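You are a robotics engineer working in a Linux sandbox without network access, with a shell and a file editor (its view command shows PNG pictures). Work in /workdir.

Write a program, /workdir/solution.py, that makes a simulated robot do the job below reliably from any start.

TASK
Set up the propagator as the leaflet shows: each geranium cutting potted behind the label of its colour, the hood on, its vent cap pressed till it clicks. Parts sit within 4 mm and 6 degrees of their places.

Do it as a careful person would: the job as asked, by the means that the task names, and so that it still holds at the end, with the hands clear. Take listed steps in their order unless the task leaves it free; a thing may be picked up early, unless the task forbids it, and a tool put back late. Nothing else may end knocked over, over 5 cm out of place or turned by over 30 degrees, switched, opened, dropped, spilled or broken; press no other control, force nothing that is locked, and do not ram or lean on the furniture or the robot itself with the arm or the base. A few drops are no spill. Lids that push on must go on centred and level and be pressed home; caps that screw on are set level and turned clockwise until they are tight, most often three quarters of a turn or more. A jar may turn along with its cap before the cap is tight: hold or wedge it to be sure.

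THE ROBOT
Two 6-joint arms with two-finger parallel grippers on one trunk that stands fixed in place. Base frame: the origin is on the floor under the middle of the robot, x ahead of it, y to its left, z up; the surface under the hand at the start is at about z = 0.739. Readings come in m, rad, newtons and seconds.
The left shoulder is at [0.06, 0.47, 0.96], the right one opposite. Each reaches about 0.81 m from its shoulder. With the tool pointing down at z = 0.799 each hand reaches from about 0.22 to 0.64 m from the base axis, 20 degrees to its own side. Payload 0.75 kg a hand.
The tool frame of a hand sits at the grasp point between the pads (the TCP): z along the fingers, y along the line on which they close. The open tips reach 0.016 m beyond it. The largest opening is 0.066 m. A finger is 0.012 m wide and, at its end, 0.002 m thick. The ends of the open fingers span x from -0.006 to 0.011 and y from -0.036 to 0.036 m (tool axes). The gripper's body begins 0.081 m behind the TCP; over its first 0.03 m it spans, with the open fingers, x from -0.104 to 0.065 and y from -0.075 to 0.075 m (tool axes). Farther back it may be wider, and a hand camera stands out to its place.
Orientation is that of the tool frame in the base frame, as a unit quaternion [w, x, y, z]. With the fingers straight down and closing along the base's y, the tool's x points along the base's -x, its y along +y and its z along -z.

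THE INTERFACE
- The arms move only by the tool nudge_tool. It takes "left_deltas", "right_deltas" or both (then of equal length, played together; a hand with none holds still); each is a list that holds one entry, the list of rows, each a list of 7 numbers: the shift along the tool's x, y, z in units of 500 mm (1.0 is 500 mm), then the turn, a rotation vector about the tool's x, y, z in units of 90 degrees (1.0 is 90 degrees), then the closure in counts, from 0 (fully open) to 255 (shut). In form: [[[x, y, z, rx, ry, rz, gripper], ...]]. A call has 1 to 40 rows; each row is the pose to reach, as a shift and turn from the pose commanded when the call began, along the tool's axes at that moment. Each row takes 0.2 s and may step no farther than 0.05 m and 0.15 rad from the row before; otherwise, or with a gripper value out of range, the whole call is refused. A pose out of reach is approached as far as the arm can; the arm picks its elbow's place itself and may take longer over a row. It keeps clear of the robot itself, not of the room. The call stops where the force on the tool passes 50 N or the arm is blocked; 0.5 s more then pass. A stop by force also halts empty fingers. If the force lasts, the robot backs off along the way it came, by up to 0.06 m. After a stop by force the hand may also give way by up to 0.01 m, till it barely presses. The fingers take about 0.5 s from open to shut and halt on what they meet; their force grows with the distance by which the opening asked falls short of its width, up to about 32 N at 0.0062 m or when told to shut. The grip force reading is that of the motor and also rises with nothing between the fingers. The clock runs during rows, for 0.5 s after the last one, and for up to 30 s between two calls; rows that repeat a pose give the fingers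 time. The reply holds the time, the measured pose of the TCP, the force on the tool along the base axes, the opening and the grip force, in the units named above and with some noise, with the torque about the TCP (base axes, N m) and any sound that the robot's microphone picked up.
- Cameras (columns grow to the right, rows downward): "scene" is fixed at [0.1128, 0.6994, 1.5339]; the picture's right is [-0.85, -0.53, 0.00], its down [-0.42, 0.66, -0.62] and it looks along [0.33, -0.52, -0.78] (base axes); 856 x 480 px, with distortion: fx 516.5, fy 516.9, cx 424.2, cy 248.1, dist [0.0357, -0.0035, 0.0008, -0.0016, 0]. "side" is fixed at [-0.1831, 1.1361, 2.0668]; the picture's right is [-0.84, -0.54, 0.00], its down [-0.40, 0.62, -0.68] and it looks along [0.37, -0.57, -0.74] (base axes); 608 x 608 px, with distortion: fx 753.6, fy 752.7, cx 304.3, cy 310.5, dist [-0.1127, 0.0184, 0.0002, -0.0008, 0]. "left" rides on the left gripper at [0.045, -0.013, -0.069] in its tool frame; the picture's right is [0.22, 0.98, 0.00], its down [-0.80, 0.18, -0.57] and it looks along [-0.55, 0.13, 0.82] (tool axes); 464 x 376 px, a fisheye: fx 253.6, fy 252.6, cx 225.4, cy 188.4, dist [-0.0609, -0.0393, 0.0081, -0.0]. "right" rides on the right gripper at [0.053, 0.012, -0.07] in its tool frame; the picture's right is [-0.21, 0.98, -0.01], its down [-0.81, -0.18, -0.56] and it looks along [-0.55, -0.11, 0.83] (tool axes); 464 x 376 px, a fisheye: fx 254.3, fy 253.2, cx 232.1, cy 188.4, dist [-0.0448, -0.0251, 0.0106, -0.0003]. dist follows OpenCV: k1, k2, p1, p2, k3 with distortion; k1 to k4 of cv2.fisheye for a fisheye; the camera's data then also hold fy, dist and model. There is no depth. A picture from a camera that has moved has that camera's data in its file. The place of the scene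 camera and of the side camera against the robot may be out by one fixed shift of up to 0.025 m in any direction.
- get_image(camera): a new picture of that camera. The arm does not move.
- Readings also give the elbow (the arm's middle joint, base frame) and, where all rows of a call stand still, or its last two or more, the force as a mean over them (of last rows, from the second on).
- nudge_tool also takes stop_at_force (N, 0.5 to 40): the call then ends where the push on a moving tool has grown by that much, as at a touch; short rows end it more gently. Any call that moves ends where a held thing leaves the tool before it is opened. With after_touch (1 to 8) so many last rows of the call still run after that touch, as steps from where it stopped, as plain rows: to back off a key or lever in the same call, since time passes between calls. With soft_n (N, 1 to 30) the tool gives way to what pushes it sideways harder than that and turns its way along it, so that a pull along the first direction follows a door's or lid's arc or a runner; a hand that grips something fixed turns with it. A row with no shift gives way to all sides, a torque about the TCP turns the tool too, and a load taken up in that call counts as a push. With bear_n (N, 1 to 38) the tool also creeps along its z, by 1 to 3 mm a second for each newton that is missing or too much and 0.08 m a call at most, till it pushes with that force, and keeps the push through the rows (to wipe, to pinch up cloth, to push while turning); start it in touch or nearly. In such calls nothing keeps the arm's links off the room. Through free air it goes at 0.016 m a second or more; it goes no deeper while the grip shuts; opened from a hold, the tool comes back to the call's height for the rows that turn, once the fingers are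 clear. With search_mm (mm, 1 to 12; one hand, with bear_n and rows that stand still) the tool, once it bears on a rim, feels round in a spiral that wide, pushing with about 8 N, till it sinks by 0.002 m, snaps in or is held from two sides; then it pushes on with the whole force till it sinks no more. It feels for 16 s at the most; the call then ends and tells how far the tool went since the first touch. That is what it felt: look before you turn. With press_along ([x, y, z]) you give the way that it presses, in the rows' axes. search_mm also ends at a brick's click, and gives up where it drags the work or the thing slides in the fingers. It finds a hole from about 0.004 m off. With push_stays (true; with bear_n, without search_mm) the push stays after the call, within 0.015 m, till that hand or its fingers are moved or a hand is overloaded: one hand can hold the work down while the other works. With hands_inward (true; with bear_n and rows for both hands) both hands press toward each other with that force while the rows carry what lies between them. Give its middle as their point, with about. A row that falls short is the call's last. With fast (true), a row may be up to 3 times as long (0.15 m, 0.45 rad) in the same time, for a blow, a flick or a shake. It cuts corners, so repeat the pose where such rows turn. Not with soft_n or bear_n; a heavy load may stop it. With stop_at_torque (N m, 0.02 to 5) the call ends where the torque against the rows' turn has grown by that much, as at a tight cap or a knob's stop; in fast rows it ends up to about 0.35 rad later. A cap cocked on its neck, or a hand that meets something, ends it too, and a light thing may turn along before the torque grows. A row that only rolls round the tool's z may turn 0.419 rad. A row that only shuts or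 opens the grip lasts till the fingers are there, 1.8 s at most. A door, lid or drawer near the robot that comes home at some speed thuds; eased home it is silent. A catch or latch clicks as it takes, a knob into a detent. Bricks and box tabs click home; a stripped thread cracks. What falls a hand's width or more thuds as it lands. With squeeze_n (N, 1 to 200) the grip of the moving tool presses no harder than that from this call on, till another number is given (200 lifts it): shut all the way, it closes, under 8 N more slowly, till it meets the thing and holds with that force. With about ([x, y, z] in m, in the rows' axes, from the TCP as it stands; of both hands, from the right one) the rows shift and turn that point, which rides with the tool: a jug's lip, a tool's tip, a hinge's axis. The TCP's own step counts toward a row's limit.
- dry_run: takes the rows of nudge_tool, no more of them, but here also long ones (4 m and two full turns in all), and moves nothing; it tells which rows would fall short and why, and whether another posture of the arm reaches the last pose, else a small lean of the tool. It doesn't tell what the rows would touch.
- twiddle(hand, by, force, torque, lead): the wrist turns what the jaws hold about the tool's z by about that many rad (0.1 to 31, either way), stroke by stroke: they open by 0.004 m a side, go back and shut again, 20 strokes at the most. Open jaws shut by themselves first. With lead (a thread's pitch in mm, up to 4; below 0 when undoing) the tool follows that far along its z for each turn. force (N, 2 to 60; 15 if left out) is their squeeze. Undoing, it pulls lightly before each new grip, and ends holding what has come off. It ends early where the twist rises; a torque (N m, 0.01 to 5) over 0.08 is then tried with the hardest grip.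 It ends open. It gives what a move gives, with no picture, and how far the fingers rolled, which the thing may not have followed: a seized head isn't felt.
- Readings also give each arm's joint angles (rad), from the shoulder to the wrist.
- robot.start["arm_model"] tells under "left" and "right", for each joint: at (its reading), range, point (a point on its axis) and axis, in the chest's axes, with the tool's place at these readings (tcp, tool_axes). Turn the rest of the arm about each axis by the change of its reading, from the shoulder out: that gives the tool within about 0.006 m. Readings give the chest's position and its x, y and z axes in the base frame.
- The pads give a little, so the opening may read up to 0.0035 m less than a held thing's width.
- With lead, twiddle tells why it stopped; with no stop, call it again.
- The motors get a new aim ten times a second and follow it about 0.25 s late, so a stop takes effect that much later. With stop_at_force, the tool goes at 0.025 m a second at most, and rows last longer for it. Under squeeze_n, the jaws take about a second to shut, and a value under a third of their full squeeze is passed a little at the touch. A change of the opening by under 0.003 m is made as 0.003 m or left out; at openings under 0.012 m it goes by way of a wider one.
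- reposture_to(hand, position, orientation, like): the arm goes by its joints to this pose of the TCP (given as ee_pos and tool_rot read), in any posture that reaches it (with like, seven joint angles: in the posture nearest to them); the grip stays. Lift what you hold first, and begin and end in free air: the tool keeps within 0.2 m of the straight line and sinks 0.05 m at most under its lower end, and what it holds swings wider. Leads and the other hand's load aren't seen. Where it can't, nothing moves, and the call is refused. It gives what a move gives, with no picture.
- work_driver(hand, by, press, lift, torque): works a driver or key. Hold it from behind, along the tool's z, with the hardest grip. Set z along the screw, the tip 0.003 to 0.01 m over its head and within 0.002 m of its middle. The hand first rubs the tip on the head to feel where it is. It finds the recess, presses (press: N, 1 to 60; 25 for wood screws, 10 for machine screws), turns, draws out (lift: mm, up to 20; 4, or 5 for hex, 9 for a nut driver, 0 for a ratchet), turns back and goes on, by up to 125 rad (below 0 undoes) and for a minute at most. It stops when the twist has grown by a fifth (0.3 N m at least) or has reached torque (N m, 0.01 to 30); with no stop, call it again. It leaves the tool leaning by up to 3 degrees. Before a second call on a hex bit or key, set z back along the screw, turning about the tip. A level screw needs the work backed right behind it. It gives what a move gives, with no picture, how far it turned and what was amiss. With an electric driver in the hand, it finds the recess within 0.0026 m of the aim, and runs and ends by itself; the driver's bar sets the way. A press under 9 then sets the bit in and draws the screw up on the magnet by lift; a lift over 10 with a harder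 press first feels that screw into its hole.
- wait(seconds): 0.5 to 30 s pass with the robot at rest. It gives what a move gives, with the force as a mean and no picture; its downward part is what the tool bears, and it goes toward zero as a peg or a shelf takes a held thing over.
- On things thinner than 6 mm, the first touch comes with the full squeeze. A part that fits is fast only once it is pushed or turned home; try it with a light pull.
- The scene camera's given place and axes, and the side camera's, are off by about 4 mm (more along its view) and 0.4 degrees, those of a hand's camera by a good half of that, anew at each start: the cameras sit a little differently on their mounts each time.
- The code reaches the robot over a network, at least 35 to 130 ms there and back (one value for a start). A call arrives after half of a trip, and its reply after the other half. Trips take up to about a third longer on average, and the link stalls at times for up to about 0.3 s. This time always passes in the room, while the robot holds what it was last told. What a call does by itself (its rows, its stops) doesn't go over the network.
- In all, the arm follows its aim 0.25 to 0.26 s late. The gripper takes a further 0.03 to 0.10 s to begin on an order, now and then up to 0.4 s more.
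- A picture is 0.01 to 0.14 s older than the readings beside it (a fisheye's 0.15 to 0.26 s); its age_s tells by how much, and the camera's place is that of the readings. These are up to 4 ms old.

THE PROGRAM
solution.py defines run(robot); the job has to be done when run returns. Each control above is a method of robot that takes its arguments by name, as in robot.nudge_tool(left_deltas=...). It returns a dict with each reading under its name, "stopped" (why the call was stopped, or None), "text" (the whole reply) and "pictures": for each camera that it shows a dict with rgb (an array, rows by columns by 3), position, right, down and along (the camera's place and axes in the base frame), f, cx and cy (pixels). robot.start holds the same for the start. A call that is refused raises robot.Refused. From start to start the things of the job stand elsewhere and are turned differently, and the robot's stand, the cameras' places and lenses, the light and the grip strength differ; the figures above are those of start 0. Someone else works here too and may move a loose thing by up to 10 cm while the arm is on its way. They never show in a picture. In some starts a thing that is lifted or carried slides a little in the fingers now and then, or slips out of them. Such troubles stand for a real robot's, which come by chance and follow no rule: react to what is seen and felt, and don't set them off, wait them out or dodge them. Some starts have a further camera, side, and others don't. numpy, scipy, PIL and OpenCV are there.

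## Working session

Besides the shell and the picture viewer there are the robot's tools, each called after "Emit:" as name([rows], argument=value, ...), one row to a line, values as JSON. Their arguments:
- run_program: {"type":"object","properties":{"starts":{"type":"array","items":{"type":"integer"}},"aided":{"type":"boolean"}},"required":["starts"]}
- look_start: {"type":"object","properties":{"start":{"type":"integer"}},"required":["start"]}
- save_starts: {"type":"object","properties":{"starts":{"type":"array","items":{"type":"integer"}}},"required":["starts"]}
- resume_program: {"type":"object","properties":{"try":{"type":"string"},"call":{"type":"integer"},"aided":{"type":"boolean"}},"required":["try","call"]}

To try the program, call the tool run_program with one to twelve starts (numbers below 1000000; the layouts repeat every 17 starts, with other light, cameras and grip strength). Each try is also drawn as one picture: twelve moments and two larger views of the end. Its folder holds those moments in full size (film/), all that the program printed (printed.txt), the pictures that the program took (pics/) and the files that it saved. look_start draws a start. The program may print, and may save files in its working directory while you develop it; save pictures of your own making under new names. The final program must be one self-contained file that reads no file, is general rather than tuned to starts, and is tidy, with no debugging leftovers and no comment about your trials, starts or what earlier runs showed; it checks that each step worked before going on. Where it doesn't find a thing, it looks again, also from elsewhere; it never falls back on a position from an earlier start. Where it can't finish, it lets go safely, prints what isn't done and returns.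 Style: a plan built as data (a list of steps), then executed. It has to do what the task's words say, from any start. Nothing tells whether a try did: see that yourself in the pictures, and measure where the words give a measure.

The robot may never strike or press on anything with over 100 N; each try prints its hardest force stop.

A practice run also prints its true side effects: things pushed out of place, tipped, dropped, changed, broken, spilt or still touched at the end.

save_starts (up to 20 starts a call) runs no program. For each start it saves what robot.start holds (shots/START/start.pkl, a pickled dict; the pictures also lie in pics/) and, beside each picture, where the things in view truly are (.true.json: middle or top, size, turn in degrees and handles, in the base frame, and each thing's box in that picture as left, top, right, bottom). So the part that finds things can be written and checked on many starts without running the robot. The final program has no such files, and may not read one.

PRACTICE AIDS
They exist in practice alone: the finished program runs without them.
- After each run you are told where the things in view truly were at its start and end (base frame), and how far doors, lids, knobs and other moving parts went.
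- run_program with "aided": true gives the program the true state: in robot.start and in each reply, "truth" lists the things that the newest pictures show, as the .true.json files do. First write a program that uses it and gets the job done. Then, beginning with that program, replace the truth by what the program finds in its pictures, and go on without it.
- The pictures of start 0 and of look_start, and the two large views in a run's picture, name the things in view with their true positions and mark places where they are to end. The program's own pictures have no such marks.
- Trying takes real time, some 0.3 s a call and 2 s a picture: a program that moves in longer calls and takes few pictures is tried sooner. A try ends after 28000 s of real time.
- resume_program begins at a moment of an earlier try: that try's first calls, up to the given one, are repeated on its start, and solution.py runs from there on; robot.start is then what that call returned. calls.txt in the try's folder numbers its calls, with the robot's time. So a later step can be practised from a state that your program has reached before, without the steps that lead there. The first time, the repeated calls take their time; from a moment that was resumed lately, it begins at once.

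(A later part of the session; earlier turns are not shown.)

```bash
cd /workdir && cat src/10_geometry.py src/20_solids.py src/25_kit.py src/30_picture.py
```

```text
import contextlib
import heapq
import itertools
import math
import re
from dataclasses import dataclass, field

import cv2
import numpy as np
from scipy.spatial import ConvexHull
from scipy.spatial.transform import Rotation

MM = 0.001
DEG = math.pi / 180
X, Y, Z = np.eye(3)


# ---------------------------------------------------------------- poses (4 x 4)

def rotation(vector):
    return cv2.Rodrigues(np.asarray(vector, float))[0]


def rotation_vector(matrix):
    skew = 0.5 * np.array([matrix[2, 1] - matrix[1, 2], matrix[0, 2] - matrix[2, 0], matrix[1, 0] - matrix[0, 1]])
    if np.trace(matrix[:3, :3]) > 2.9999:
        return skew
    return cv2.Rodrigues(np.ascontiguousarray(matrix[:3, :3]))[0].ravel()


def pose(place=(0, 0, 0), axes=None):
    result = np.eye(4)
    result[:3, 3] = place
    if axes is not None:
        result[:3, :3] = axes
    return result


def turn(vector):
    return pose(axes=rotation(vector))


def twist(six):
    return pose(six[:3], rotation(six[3:]))


def inverse(frame):
    axes = frame[:3, :3].T
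    return pose(-axes @ frame[:3, 3], axes)


def moved(frame, points):
    return np.asarray(points) @ frame[:3, :3].T + frame[:3, 3]


def raised(frame, height):
    return pose(Z * height) @ frame


def heading(frame):
    return math.atan2(frame[1, 0], frame[0, 0])


def lean(frame):
    return math.acos(min(1.0, max(-1.0, frame[2, 2])))


def arc(first, second):
    """The least rotation vector that turns one direction into another."""
    axis = np.cross(first, second)
    return unit(axis) * math.atan2(np.linalg.norm(axis), first @ second)


def is_upright(frame):
    return lean(frame) < 0.3


def gap_between(a, b):
    """Distance and angle from one pose to another."""
    step = inverse(a) @ b
    return np.linalg.norm(step[:3, 3]), np.linalg.norm(rotation_vector(step))


def blend(a, b, share):
    step = inverse(a) @ b
    return a @ pose(step[:3, 3] * share, rotation(rotation_vector(step) * share))


def subdivided(path, far, angle):
    """The poses after the first along a path, with more between them so that no step is longer than given."""
    poses = []
    for before, after in zip(path, path[1:]):
        count = max(1, math.ceil(np.divide(gap_between(before, after), (far, angle)).max()))
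        poses += [blend(before, after, (number + 1) / count) for number in range(count)]
    return poses


def wrapped(angle, period=2 * math.pi):
    return (angle + period / 2) % period - period / 2


def unit(vectors):
    return vectors / (np.linalg.norm(vectors, axis=-1, keepdims=True) + 1e-12)


# ---------------------------------------------------------------- shapes

def stroke(start, end, outward, count):
    """Edge samples on a straight line; each row holds point, tangent and outward direction."""
    start, end = np.asarray(start, float), np.asarray(end, float)
    share = (np.arange(count)[:, None] + 0.7) / (count + 0.4)
    return np.hstack([start + share * (end - start), np.tile([*unit(end - start), *outward], (count, 1))])


def circle(radius, height, count, middle=(0, 0), outward=1):
    angle = (np.arange(count) + 0.5) * 2 * math.pi / count
    radial = np.stack([np.cos(angle), np.sin(angle), 0 * angle], 1)
    return np.hstack([radial * radius + [*middle, height], np.cross(Z, radial), radial * outward])


def rectangle(half, height, counts, middle=(0, 0), outward=1):
    middle = np.array([*middle, height])
    sides = []
    for along, across, count, length, width in ((X, Y, counts[0], *half), (Y, X, counts[1], *half[::-1])):
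        for side in (-1, 1):
            centre = middle + across * side * width
            sides.append(stroke(centre - along * length, centre + along * length, across * side * outward, count))
    return np.vstack(sides)


class Hull:
    """A convex solid of one material. With a spacing (mm), its edges are sampled for fitting."""

    def __init__(self, material, corners, spacing=math.inf):
        self.material = material
        self.corners = np.asarray(corners, float)
        hull = ConvexHull(self.corners)
        self.planes = np.unique(hull.equations.round(5), axis=0)
        samples, faces, skin = [np.zeros((0, 9))], [np.zeros((0, 2, 4))], [self.corners]
        creases = {tuple(sorted(np.delete(face, k))): hull.equations[[number, other]]
                   for number, face in enumerate(hull.simplices) for k, other in enumerate(hull.neighbors[number])}
        for ends, pair in sorted(creases.items()):
            start, end = self.corners[list(ends)]
            length = np.linalg.norm(end - start)
            count = int(length / spacing + 0.53)
            if pair[0, :3] @ pair[1, :3] < 0.9:
                skin.append(stroke(start, end, Z, int(length / 10))[:, :3])
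                samples.append(stroke(start, end, unit(pair[:, :3].sum(0)), count))
                faces.append(np.tile(pair, (count, 1, 1)))
        self.samples, self.faces, self.skin = np.vstack(samples), np.vstack(faces), np.vstack(skin)

    def outline(self, eye):
        """Edge samples, and which of them lie on the outline as seen from the eye."""
        facing = self.faces @ [*eye, 1] > 0
        return self.samples, facing[:, 0] != facing[:, 1]

    def entry(self, eye, rays, margin=0.0):
        """How far along each ray the solid begins (infinite where the ray misses it)."""
        slope = rays @ self.planes[:, :3].T
        slope[np.abs(slope) < 1e-9] = 1e-9
        crossing = (margin - self.planes[:, :3] @ eye - self.planes[:, 3]) / slope
        first = np.where(slope < 0, crossing, 0).max(1)
        last = np.where(slope > 0, crossing, np.inf).min(1)
        return np.where(first < last, first, np.inf)

    def distance(self, points):
        return (points @ self.planes[:, :3].T + self.planes[:, 3]).max(-1)


def corners_of(xs, ys, zs):
    return [(x, y, z) for x in xs for y in ys for z in zs]


def box(material, xs, ys, zs, spacing=math.inf):
    return Hull(material, corners_of(xs, ys, zs), spacing)


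class Cone(Hull):
    def __init__(self, material, radii, heights, counts=(0, 0)):
        self.radii, self.heights, self.counts = radii, heights, counts
        super().__init__(material, np.vstack([circle(r, z, 20)[:, :3] for r, z in zip(radii, heights)]))

    def outline(self, eye):
        if not self.counts[0]:
            return super().outline(eye)
        (r0, r1), (z0, z1) = self.radii, self.heights
        flare = (r1 - r0) / (z1 - z0)
        samples, shown = [], []
        for radius, height, side in ((r0, z0, -1), (r1, z1, 1)):
            ring = circle(radius, height, self.counts[0])
            wall_seen = ((eye - ring[:, :3]) * (ring[:, 6:] - flare * Z)).sum(1) > 0
            ring[:, 6:] = unit(ring[:, 6:] + side * Z)
            samples.append(ring)
            shown.append(wall_seen != (side * (eye[2] - height) > 0))
        cosine = (r0 + flare * (eye[2] - z0)) / (math.hypot(*eye[:2]) + 1e-9)
        for side in (-1, 1):
            angle = math.atan2(eye[1], eye[0]) + side * math.acos(np.clip(cosine, -1, 1))
            radial = np.array([math.cos(angle), math.sin(angle), 0])
            samples.append(stroke(radial * r0 + Z * z0, radial * r1 + Z * z1, radial, self.counts[1]))
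            shown.append(np.full(self.counts[1], abs(cosine) < 0.9))
        return np.vstack(samples), np.concatenate(shown)


@dataclass
class Shape:
    """A thing's form in mm, its origin in the middle of its foot."""
    roughness: float  # how far its edges may seem to lie from the model's
    solids: list
    marks: list = field(default_factory=list)  # (samples, material inside, material outside) on upper faces
    swatches: list = field(default_factory=list)  # (shade, samples that have it, samples nearby that don't)
    faint: bool = False  # its edges don't show through clear plastic

    def __post_init__(self):
        self.corners = np.vstack([solid.corners for solid in self.solids])
        self.middle = (self.corners.min(0) + self.corners.max(0)) / 2
        self.radius = np.linalg.norm(self.corners - self.middle, axis=1).max()
        self.skin = np.vstack([solid.skin for solid in self.solids])

    def distance(self, points, enough):
        points = points[np.linalg.norm(points - self.middle, axis=1) < self.radius + enough]
        return min(solid.distance(points).min() for solid in self.solids) if len(points) else enough


def lowest(parts):
    return min(moved(model, shape.corners)[:, 2].min() for shape, model in parts)


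def clearance(parts, obstacles, enough=30.0):
    """The least gap in mm between two lists of (shape, model matrix) pairs."""
    for shape, model in parts:
        back = np.linalg.inv(model)
        for other, other_model in obstacles:
            relative = back @ other_model
            if np.linalg.norm(moved(relative, other.middle) - shape.middle) < shape.radius + other.radius + enough:
                enough = min(enough, shape.distance(moved(relative, other.skin), enough),
                             other.distance(moved(np.linalg.inv(relative), shape.skin), enough))
    return enough


COLOURS = {
    "table": (125, 130, 130), "grid": (138, 148, 150), "shade": (100, 105, 105), "slot": (55, 58, 58),
    "green": (25, 48, 32), "mat": (80, 78, 74), "clay": (140, 76, 56), "hollow": (80, 42, 30),
    "soil": (42, 36, 32), "leaf": (50, 90, 45), "red": (150, 30, 35), "white": (190, 190, 175),
    "pink": (190, 90, 140), "purple": (85, 45, 140), "yellow": (210, 175, 55), "wood": (100, 80, 58),
    "hand": (42, 45, 52), "band": (40, 48, 46), "clear": (140, 160, 168),
}
TINTS = {name: np.log(np.array(rgb) + 16.0) for name, rgb in COLOURS.items()}

PLACES = (-102, -34, 34, 102)  # along the grid, from left to right
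POT_ROW, LABEL_ROW, VENT, RACK_PLATE = 12, -37, 90, 6


def frame_of(material, outer, inner, heights, spacing):
    """Four boxes round a rectangle."""
    boxes = []
    for side in (-1, 1):
        boxes.append(box(material, (-outer[0], outer[0]), (side * inner[1], side * outer[1]), heights, spacing))
        boxes.append(box(material, (side * inner[0], side * outer[0]), (-outer[1], outer[1]), heights, spacing))
    return boxes


def base_shape():
    solids = [*frame_of("green", (151, 61), (148, 58), (37, 47), 9),
              *frame_of("green", (149, 59), (143, 53), (38, 39.5), math.inf),
              *frame_of("green", (145, 55), (142, 52), (9, 40), 9),
              *(box("green", (side * 136, side * 142), (-52, 52), (9, 28), 9) for side in (-1, 1)),
              box("green", (-145, 145), (-55, 55), (0, 8), 9), box("mat", (-144, 144), (-54, 54), (5, 9))]
    around = np.vstack([rectangle((110, 12), 30, (8, 0)), rectangle((185, 90), 30, (6, 3))])
    return Shape(0.45, solids, swatches=[("green", rectangle((145, 55), 30, (10, 5)), around)], faint=True)


def grid_shape():
    marks = [(rectangle((141, 51), 8, (30, 14)), "grid", "shade")]
    plate, around = [rectangle((134, 44), 8, (10, 4))], [rectangle((152, 62), 8, (6, 4))]
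    for x in PLACES:
        marks.append((circle(24.1, 8, 20, (x, POT_ROW), -1), "grid", "shade"))
        marks.append((rectangle((9.5, 2), 8, (5, 1), (x, LABEL_ROW), -1), "grid", "slot"))
        plate.append(circle(3, 8, 2, (x, -22)))
        around.append(circle(15, 8, 6, (x, POT_ROW)))
    return Shape(0.08, [box("grid", (-141, 141), (-51, 51), (0, 8))], marks, [("pale", np.vstack(plate), np.vstack(around))])


def pot_shape():
    solids = [Cone("clay", (18.7, 27.8), (0, 47.5), (20, 5)), Cone("clay", (28.5, 28.5), (47.5, 52), (32, 1))]
    return Shape(0.3, solids, [(circle(23.5, 52, 24, outward=-1), "clay", "hollow")],
                 [("clay", np.vstack([circle(22, 48, 10), circle(13, 8, 5)]), np.vstack([circle(40, 48, 10), circle(34, 8, 6)]))])


def cutting_shape(colour):
    solids = [Cone("soil", (14.4, 19.8), (0, 40.6), (24, 6)), Cone("leaf", (4, 4), (40.6, 92)),
              Cone("leaf", (21, 24), (57, 79)), Cone(colour, (11, 9), (92, 101))]
    return Shape(0.4, solids, swatches=[(colour, circle(3, 96, 4), circle(20, 96, 8)),
                                        ("dark", np.vstack([circle(9, 8, 5), circle(12, 30, 5)]), circle(36, 18, 10))])


def label_shape(colour):
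    """A white label's face may be as grey as the table: it is known by its bright top."""
    def lines(ys, zs):
        return np.vstack([stroke((-8, y, z), (8, y, z), Z, 3) for y in ys for z in zs])

    solids = [box(colour, (-8.9, 8.9), (-1.45, 1.45), (0, 62), 4.2)]
    sides = [np.vstack([stroke((x, y, 30), (x, y, 85), Z, 3) for y in (-10, 10)]) for x in (-18, 18)]
    if colour != "white":
        return Shape(0.12, solids, swatches=[(colour, lines([0], (36, 50, 58, 62)), side) for side in sides])
    return Shape(0.12, solids, [(rectangle((8.9, 1.45), 62, (5, 1)), colour, "table")],
                 [("glint", lines([0], (60, 63)), side) for side in sides])


def hood_shape():
    solids = [*frame_of("band", (146.3, 56.3), (145.6, 55.6), (0, 7.8), 11),
              box("clear", (-146, 146), (-56, 56), (7.8, 96), 13), box("green", (-24, 24), (-6.8, 6.8), (96.6, 114.7), 4)]
    vent = [(circle(12, 98, 24, (VENT, 0), -1), "clear", "shade"), (circle(16, 98, 24, (VENT, 0)), "clear", "table")]
    return Shape(0.5, solids, vent,
                 [("green", stroke((-22, 0, 108), (22, 0, 108), Z, 5), rectangle((40, 24), 108, (4, 2))),
                  ("clear", rectangle((134, 46), 96, (10, 4)), rectangle((165, 75), 96, (10, 4)))])


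def cap_shape():
    solids = [Cone("yellow", (8.4, 8.4), (0, 7.3), (16, 1)), Cone("yellow", (15.5, 15.5), (7.3, 17.4), (28, 2))]
    return Shape(0.35, solids, swatches=[("yellow", circle(10, 13, 8), circle(25, 13, 10))])


def rack_shape():
    rails = [box("wood", (-100, 100), (side * 2, side * 8), (RACK_PLATE, 26)) for side in (-1, 1)]
    around = [rectangle((100, 36), 6, (8, 0)), *(stroke((x, -18, 6), (x, 18, 6), Z, 5) for x in (-116, 116))]
    return Shape(0.4, [box("wood", (-100, 100), (-20, 20), (0, RACK_PLATE), 9), *rails],
                 [(rectangle((100, 2), 26, (14, 0), outward=-1), "wood", "soil")],
                 [("wood", rectangle((94, 14), 6, (12, 2)), side) for side in around])


def finger_shape(side):
    """One finger in the tool's axes, its pad at y = 0."""
    def section(xs, ys, z):
        return corners_of(xs, side * np.array(ys), (z,))

    tip, waist = section((-0.85, 9.1), (0, 1.68), 15.85), section((-16.47, 17.72), (4.29, 20.87), -28)
    root = [(x, side * y, z) for y in (5.8, 21.5)
            for x, z in ((-22, -44), (19, -41), (30, -50), (33, -57), (31, -64), (31, -81), (-19, -81), (-25, -57))]
    return Shape(0.1, [Hull("hand", tip + waist, 3), Hull("hand", waist + section((-22.5, 21), (5.9, 21.5), -45)),
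                  Hull("hand", root)])


# ---------------------------------------------------------------- pictures

class Picture:
    """One camera picture with its lens model. Colours are logarithms, so gain and cast cancel in differences."""

    def __init__(self, name, data):
        self.name = name
        self.rgb = np.asarray(data["rgb"])
        self.focal = np.array([data["f"], data.get("fy", data["f"])], float)
        self.centre = np.array([data["cx"], data["cy"]], float)
        self.dist = np.r_[data.get("dist", []), np.zeros(5)][:5]
        self.fisheye = data.get("model") == "fisheye"
        left, _, right = np.linalg.svd(np.array([data["right"], data["down"], data["along"]], float).T)
        self.told = pose(data["position"], left @ right)
        self.plain = cv2.GaussianBlur(self.rgb.astype(np.float32), (0, 0), 0.6) + 16
        self.colour = np.log(self.plain)
        self.blurred = {}
        self.angles = np.linspace(0, 1.45 if self.fisheye else 0.9, 300)
        self.radii = np.maximum.accumulate(self._radius(self.angles))
        self.usable = self._usable_area()
        self.camera, self.screens = None, []

    def _radius(self, angle):
        k = self.dist
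        if self.fisheye:
            square = angle * angle
            return angle * (1 + square * (k[0] + square * (k[1] + square * (k[2] + square * k[3]))))
        slope = np.tan(np.minimum(angle, 0.9))
        square = slope * slope
        return slope * (1 + square * (k[0] + square * (k[1] + square * k[4])))

    def _usable_area(self):
        rows, columns = self.rgb.shape[:2]
        area = np.zeros((rows, columns), np.float32)
        area[3:-3, 3:-3] = 1
        if self.fisheye:
            v, u = np.mgrid[:rows, :columns]
            ring = np.hypot(u - self.centre[0], v - self.centre[1]).astype(int)
            lit = np.bincount(ring.ravel(), self.rgb.max(2).ravel() > 14) / np.maximum(1, np.bincount(ring.ravel()))
            area[ring > np.flatnonzero(lit > 0.5).max() - 7] = 0
        return area

    def project(self, points):
        """Pixels of points given in the camera's frame."""
        sideways = np.hypot(points[..., 0], points[..., 1]) + 1e-9
        angle = np.arctan2(sideways, points[..., 2])
        radius = np.where(angle < self.angles[-1], self._radius(angle), 9.0)
        flat = points[..., :2] * (radius / sideways)[..., None]
        if not self.fisheye:
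            skew = self.dist[[3, 2]]
            flat = flat * (1 + 2 * flat @ skew)[..., None] + (radius * radius)[..., None] * skew
        return flat * self.focal + self.centre

    def rays(self, pixels):
        """Unit directions, in the camera's frame, that pixels look along."""
        flat = (np.asarray(pixels, float) - self.centre) / self.focal
        if not self.fisheye:
            skew = self.dist[[3, 2]]
            flat = flat * (1 - 2 * flat @ skew)[..., None] - (flat * flat).sum(-1)[..., None] * skew
        angle = np.interp(np.linalg.norm(flat, axis=-1), self.radii, self.angles)[..., None]
        return np.concatenate([unit(flat) * np.sin(angle), np.cos(angle)], -1)

    def smooth(self, blur):
        if blur not in self.blurred:
            self.blurred[blur] = cv2.GaussianBlur(self.colour, (0, 0), blur) if blur else self.colour
        return self.blurred[blur]

    def shows(self, pixels):
        return lookup(self.usable, pixels) > 0.99


def lookup(image, pixels):
    """Interpolated values of an image at an array of pixels."""
    flat = np.asarray(pixels, np.float32).reshape(-1, 2)
    padded = np.zeros((len(flat) // 1024 + 1, 1024, 2), np.float32)
    padded.reshape(-1, 2)[:len(flat)] = flat
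    values = cv2.remap(image, padded, None, cv2.INTER_LINEAR, borderMode=cv2.BORDER_REPLICATE)
    return values.reshape(-1, *image.shape[2:])[:len(flat)].reshape(np.shape(pixels)[:-1] + image.shape[2:])
```

```bash
cd /workdir && cat src/40_world.py src/45_fitting.py
```

```text
# ---------------------------------------------------------------- what the robot believes

class Belief:
    """One Gaussian over all that is uncertain: calibration, table height, kit size and every pose."""

    def __init__(self):
        self.mean = np.zeros(0)
        self.cov = np.zeros((0, 0))

    def add(self, spread, mean=0.0):
        index = len(self.mean) + np.arange(len(spread))
        self.mean = np.pad(self.mean, (0, len(spread)))
        self.cov = np.pad(self.cov, (0, len(spread)))
        self.reset(index, spread, mean)
        return index

    def reset(self, index, spread, mean=0.0):
        self.mean[index] = mean
        self.cov[index, :] = self.cov[:, index] = 0
        self.loosen(index, np.diag(spread))

    def loosen(self, index, root):
        self.cov[np.ix_(index, index)] += root @ root.T

    def root(self, index):
        """A matrix that turns independent unit deviations into deviations of these entries."""
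        block = self.cov[np.ix_(index, index)]
        size = np.sqrt(np.abs(np.diag(block))) + 1e-9
        values, vectors = np.linalg.eigh(block / size / size[:, None])
        return size[:, None] * vectors * np.sqrt(np.maximum(values, 0))


def spread(shift, tilt):
    """Standard deviations of a pose from mm and degrees (one number each, or one an axis)."""
    return np.r_[np.ones(3) * shift * MM, np.ones(3) * tilt * DEG]


class Frame:
    """A pose that depends on some entries (index) of the belief."""

    def __init__(self, belief, index, at):
        self.belief, self.index, self.at = belief, index, at

    @property
    def pose(self):
        return self.at(self.belief.mean)


def slopes(function, state, index):
    """A function's value and its derivatives by some entries of the state."""
    value, changes = function(state), []
    for entry in index:
        nudged = state.copy()
        nudged[entry] += 1e-6
        changes.append((function(nudged) - value) / 1e-6)
    return value, np.array(changes)


class Thing:
    """A shape that rides on a parent: the table, another thing or a hand."""

    def __init__(self, world, name, shape, scaled=True):
        self.world, self.belief = world, world.belief
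        self.name, self.shape, self.scaled = name, shape, scaled
        self.own = self.belief.add(np.zeros(6))
        self.parent = None
        self.local = np.eye(4)

    def put(self, parent, local, uncertainty):
        """Place the thing on a parent. On another thing, local is given for a kit of the nominal size."""
        self.parent, self.local = parent, local
        self.belief.reset(self.own, uncertainty)

    @property
    def index(self):
        return np.unique(np.r_[self.parent.index, self.own, self.world.size_index])

    def at(self, state):
        local = self.local.copy()
        if isinstance(self.parent, Thing):
            local[:3, 3] *= state[self.world.size_index]
        return self.parent.at(state) @ local @ twist(state[self.own])

    def model_at(self, state):
        """From the shape's mm to the base frame."""
        model = self.at(state)
        model[:3, :3] *= MM * (state[self.world.size_index] if self.scaled else 1)
        return model

    @property
    def pose(self):
        return self.at(self.belief.mean)

    @property
    def model(self):
        return self.model_at(self.belief.mean)

    @property
    def middle(self):
        return moved(self.model, self.shape.middle)


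# ---------------------------------------------------------------- fitting shapes to pictures

def edge_samples(shape, eye):
    """All edge samples of a shape: rows, whether they face the eye, tint inside, tint outside (nan: what's behind)."""
    rows, shown, inside, outside = [], [], [], []
    groups = [(*solid.outline(eye), solid.material, None) for solid in shape.solids]
    groups += [(samples, samples[:, 2] < eye[2], inner, outer) for samples, inner, outer in shape.marks]
    for samples, facing, inner, outer in groups:
        rows.append(samples)
        shown.append(facing)
        inside.append(np.tile(TINTS[inner], (len(samples), 1)))
        outside.append(np.tile(TINTS[outer] if outer else [np.nan] * 3, (len(samples), 1)))
    return np.vstack(rows), np.concatenate(shown), np.vstack(inside), np.vstack(outside)


def first_hits(placed, eye, rays, margin=0.0, veiled=False):
    """Distance to the first opaque solid along each ray, and its tint. placed: (shape, model matrix) pairs."""
    distance = np.full(len(rays), np.inf)
    tint = np.tile(TINTS["table"], (len(rays), 1))
    for shape, model in placed:
        back = np.linalg.inv(model)
        local_eye, local_rays = moved(back, eye), rays @ back[:3, :3].T
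        miss = np.linalg.norm(np.cross(shape.middle - local_eye, unit(local_rays)), axis=1)
        near = np.flatnonzero(miss < shape.radius + margin)
        for solid in shape.solids if len(near) else ():
            if veiled or solid.material != "clear":
                entry = solid.entry(local_eye, local_rays[near], margin)
                nearer = entry < distance[near]
                distance[near[nearer]] = entry[nearer]
                tint[near[nearer]] = TINTS[solid.material]
    return distance, tint


class Edges:
    """The edges of a shape that should show in a picture, with the colour step expected across each."""

    def __init__(self, picture, camera, shape, model, others):
        eye, seen_from = camera[:3, 3], inverse(camera) @ model
        rows, shown, inside, outside = edge_samples(shape, moved(np.linalg.inv(model), eye))
        pixels = picture.project(moved(seen_from, rows[:, :3]))
        numbers = np.flatnonzero(shown & picture.shows(pixels))
        rows, inside, outside, pixels = rows[numbers], inside[numbers], outside[numbers], pixels[numbers]
        points = rows[:, :3]
        along = picture.project(moved(seen_from, points + 0.2 * rows[:, 3:6])) - pixels
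        outward = picture.project(moved(seen_from, points + 0.2 * rows[:, 6:])) - pixels
        normals = unit(along)[:, ::-1] * [1, -1]
        normals *= np.sign((normals * outward).sum(1))[:, None]
        distance = np.linalg.norm(moved(model, points) - eye, axis=1)

        beside = picture.rays(pixels + 1.5 * normals) @ camera[:3, :3].T
        behind, tint = first_hits([(shape, model), *others], eye, beside)
        is_mark = ~np.isnan(outside[:, 0])
        step = inside - np.where(is_mark[:, None], outside, tint)
        hue = step - step.mean(1, keepdims=True)
        blend_of = unit(hue + (step - hue) * np.where(np.linalg.norm(hue, axis=1, keepdims=True) > 0.2, 0.012, 1))
        strength = (blend_of * step).sum(1)
        cover = first_hits(others, eye, unit(moved(model, points) - eye), 2.0, shape.faint)[0]
        keep = (strength > 0.15) & (cover > distance - 4 * MM) & (is_mark | (behind > distance - 3 * MM))

        self.picture, self.numbers = picture, numbers[keep]
        self.points, self.pixels, self.normals = points[keep], pixels[keep], normals[keep]
        self.blend, self.strength, self.distance = blend_of[keep], strength[keep], distance[keep]
        self.contrast = (blend_of * 2 * np.tanh(step / 2)).sum(1)[keep]
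        self.roughness = shape.roughness * MM * picture.focal[0] / self.distance
        crowd = np.linalg.norm(self.pixels[:, None] - self.pixels, axis=2) < 3
        self.share = 1 / np.maximum(1, (crowd & (self.normals @ self.normals.T > 0.5)).sum(1))

    def agreement(self, pixels, blur, some=slice(None)):
        """How well the picture shows these edges at each set of pixels: 1 at best."""
        reach = self.normals[some] * max(1.2, 1.2 * blur)
        image = self.picture.smooth(blur)
        step = ((lookup(image, pixels - reach) - lookup(image, pixels + reach)) * self.blend[some]).sum(-1)
        return np.tanh(2.5 * np.maximum(step / self.strength[some], -0.05)) @ self.share[some] / self.share[some].sum()

    def locate(self, pixels, reach):
        """Where the picture has each edge, near these pixels, and how clear it is there (0: not found)."""
        offsets = np.arange(-reach - 1.5, reach + 1.75, 0.5)
        line = pixels[:, None] + offsets[:, None] * self.normals[:, None]
        along = (self.normals[:, ::-1] * [1, -1])[:, None]
        colours = sum(lookup(self.picture.plain, line + side * along) for side in (-2.1, -0.7, 0.7, 2.1))
        profile = (colours / colours.mean(1, keepdims=True) * self.blend[:, None]).sum(2)
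        step = (profile[:, :-4] - profile[:, 4:]) / self.contrast[:, None]
        before, here, after = step[:, :-2], step[:, 1:-1], step[:, 2:]
        offsets = offsets[3:-3]
        peaks = np.where((here >= before) & (here > after), here, 0)
        best = (np.minimum(peaks, 0.8) * np.exp(-0.5 * (offsets / reach) ** 2)).argmax(1)
        before, here, after, peak = (values[np.arange(len(best)), best] for values in (before, here, after, peaks))
        shift = offsets[best] + np.clip(0.25 * (before - after) / np.minimum(before - 2 * here + after, -1e-9), -1, 1)
        return pixels + shift[:, None] * self.normals, np.where(peak > 0.12, np.minimum(peak / 0.35, 1), 0)


class Fit:
    """Pulls a copy of the belief toward the edges that some things show in one picture."""

    def __init__(self, world, picture, things):
        self.world, self.belief, self.picture = world, world.belief, picture
        self.camera = picture.camera
        self.state = self.belief.mean.copy()
        self.keep(things)

    def _sample(self):
        camera = self.camera.at(self.state)
        placed = {thing: (thing.shape, thing.model_at(self.state)) for thing in (*self.world.known(), *self.things)}
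        self.edges = {}
        for thing in self.things:
            others = [entry for other, entry in placed.items() if other is not thing]
            edges = Edges(self.picture, camera, *placed[thing], others + self.picture.screens * thing.scaled)
            if edges.share.sum() >= 5:
                self.edges[thing] = edges
        self.index = np.unique(np.concatenate([self.camera.index, *(thing.index for thing in self.edges)]))

    def keep(self, things):
        self.things, self.support = things, {}
        self._sample()
        return self

    def _project(self):
        """For each thing: the pixels of its edges, and their derivatives by the entries in index."""
        view, view_slopes = slopes(lambda state: inverse(self.camera.at(state)), self.state, self.camera.index)
        for thing, edges in self.edges.items():
            model, model_slopes = slopes(thing.model_at, self.state, thing.index)
            change = np.zeros((len(self.index), 4, 4))
            change[np.searchsorted(self.index, self.camera.index)] += view_slopes @ model
            change[np.searchsorted(self.index, thing.index)] += view @ model_slopes
            points = moved(view @ model, edges.points)
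            pixels = self.picture.project(points)
            lens = np.stack([self.picture.project(points + 1e-6 * axis) - pixels for axis in (X, Y, Z)], 2) / 1e-6
            shifts = np.einsum("kij,nj->nik", change[:, :3], np.c_[edges.points, np.ones(len(points))])
            yield edges, pixels, lens @ shifts

    def search(self):
        """Try many of the poses that the belief allows, and narrow down on those that suit the picture."""
        if not self.edges:
            return self
        parts = list(self._project())
        root = self.belief.root(self.index)
        stride = 1 + sum(len(pixels) for _, pixels, _ in parts) // 300
        some = slice(None, None, stride)
        sway = np.vstack([jacobian[some].reshape(-1, len(root)) for _, _, jacobian in parts]) @ root
        _, sizes, modes = np.linalg.svd(sway / math.sqrt(len(sway) / 2), full_matrices=False)
        if sizes[0] < 1.2:
            return self
        count = min(7, (sizes > 0.5).sum())
        sizes, modes = sizes[:count], root @ modes[:count].T
        weights = np.sqrt([edges.share.sum() for edges, _, _ in parts])
        dice = np.random.default_rng(0)
        draws, width = 1.3 * dice.standard_normal((int(np.clip(sizes[0] ** 2 * 20, 300, 3000)), count)), 0.4
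        for _ in range(7):
            blur = min((0, 1, 2, 3), key=lambda level: abs(level - 0.5 * width * sizes[0]))
            merit = sum(weight * edges.agreement(pixels[some] + np.moveaxis(jacobian[some] @ modes @ draws.T, 2, 0),
                                                 blur, some)
                        for weight, (edges, pixels, jacobian) in zip(weights, parts)) / weights.sum()
            best = draws[np.argsort(0.003 * (draws ** 2).sum(1) - merit)[:12]]
            steps = np.minimum(0.5, 0.6 * width * sizes[0] / sizes) * dice.standard_normal((240, count))
            draws, width = np.vstack([best, np.repeat(best, 20, 0) + steps]), width * 0.65
        self.state[self.index] += modes @ best[0]
        self._sample()
        return self

    def refine(self, reaches=(4, 2.5, 2)):
        """An iterated Kalman update on the nearest edges. Sets support: the share of each thing's edges found."""
        if not self.edges:
            return self
        prior = self.belief.cov[np.ix_(self.index, self.index)]
        for reach in reaches:
            begun = (self.state - self.belief.mean)[self.index]
            rows = []
            for edges, pixels, jacobian in self._project():
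                edges.found, clarity = edges.locate(pixels, reach)
                slope = np.einsum("ni,nik->nk", edges.normals, jacobian)
                rows.append((edges, slope, ((edges.found - pixels) * edges.normals).sum(1) + slope @ begun, clarity))
            change = begun
            for tolerance in (reach, reach / 2, 1.0, 0.8):
                self.information, pull = np.zeros_like(prior), np.zeros(len(prior))
                for edges, slope, miss, clarity in rows:
                    misfit = (miss - slope @ change) / np.hypot(tolerance, edges.roughness)
                    edges.weight = clarity * edges.share / (1 + misfit ** 2) ** 2
                    information, gradient = self._evidence(edges, slope, miss)
                    self.information += information
                    pull += gradient
                self.gain = np.linalg.inv(np.eye(len(prior)) + self.information @ prior)
                change = prior @ self.gain @ pull
            self.state = self.belief.mean + self.belief.cov[:, self.index] @ self.gain @ pull
        self.surprise = math.sqrt(max(0.0, change @ self.gain @ pull))
        for thing, (edges, slope, miss, clarity) in zip(self.edges, rows):
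            allowed = 1.1 + 1.5 * edges.roughness
            self.support[thing] = edges.share @ ((clarity > 0) & (abs(miss - slope @ change) < allowed)) / edges.share.sum()
        return self

    def _evidence(self, edges, slope, miss):
        """Normal equations of one thing's edges, allowing for a common shift and swelling of its outline."""
        weight = edges.weight / (0.45 ** 2 + (2.5 * edges.roughness) ** 2)
        common = np.c_[edges.normals, np.ones(len(miss))]
        slack = 0.2 + 0.7 * edges.roughness.mean()
        both = np.c_[slope, miss]
        coupling = common.T * weight @ both
        inner = common.T * weight @ common + np.diag(1 / np.array([slack, slack, 0.35]) ** 2)
        normal = both.T * weight @ both - coupling.T @ np.linalg.solve(inner, coupling)
        return normal[:-1, :-1], normal[:-1, -1]

    def accept(self):
        columns = self.belief.cov[:, self.index]
        shrink = columns @ self.gain @ self.information @ columns.T
        self.belief.cov -= (shrink + shrink.T) / 2
        self.belief.mean = self.state
```

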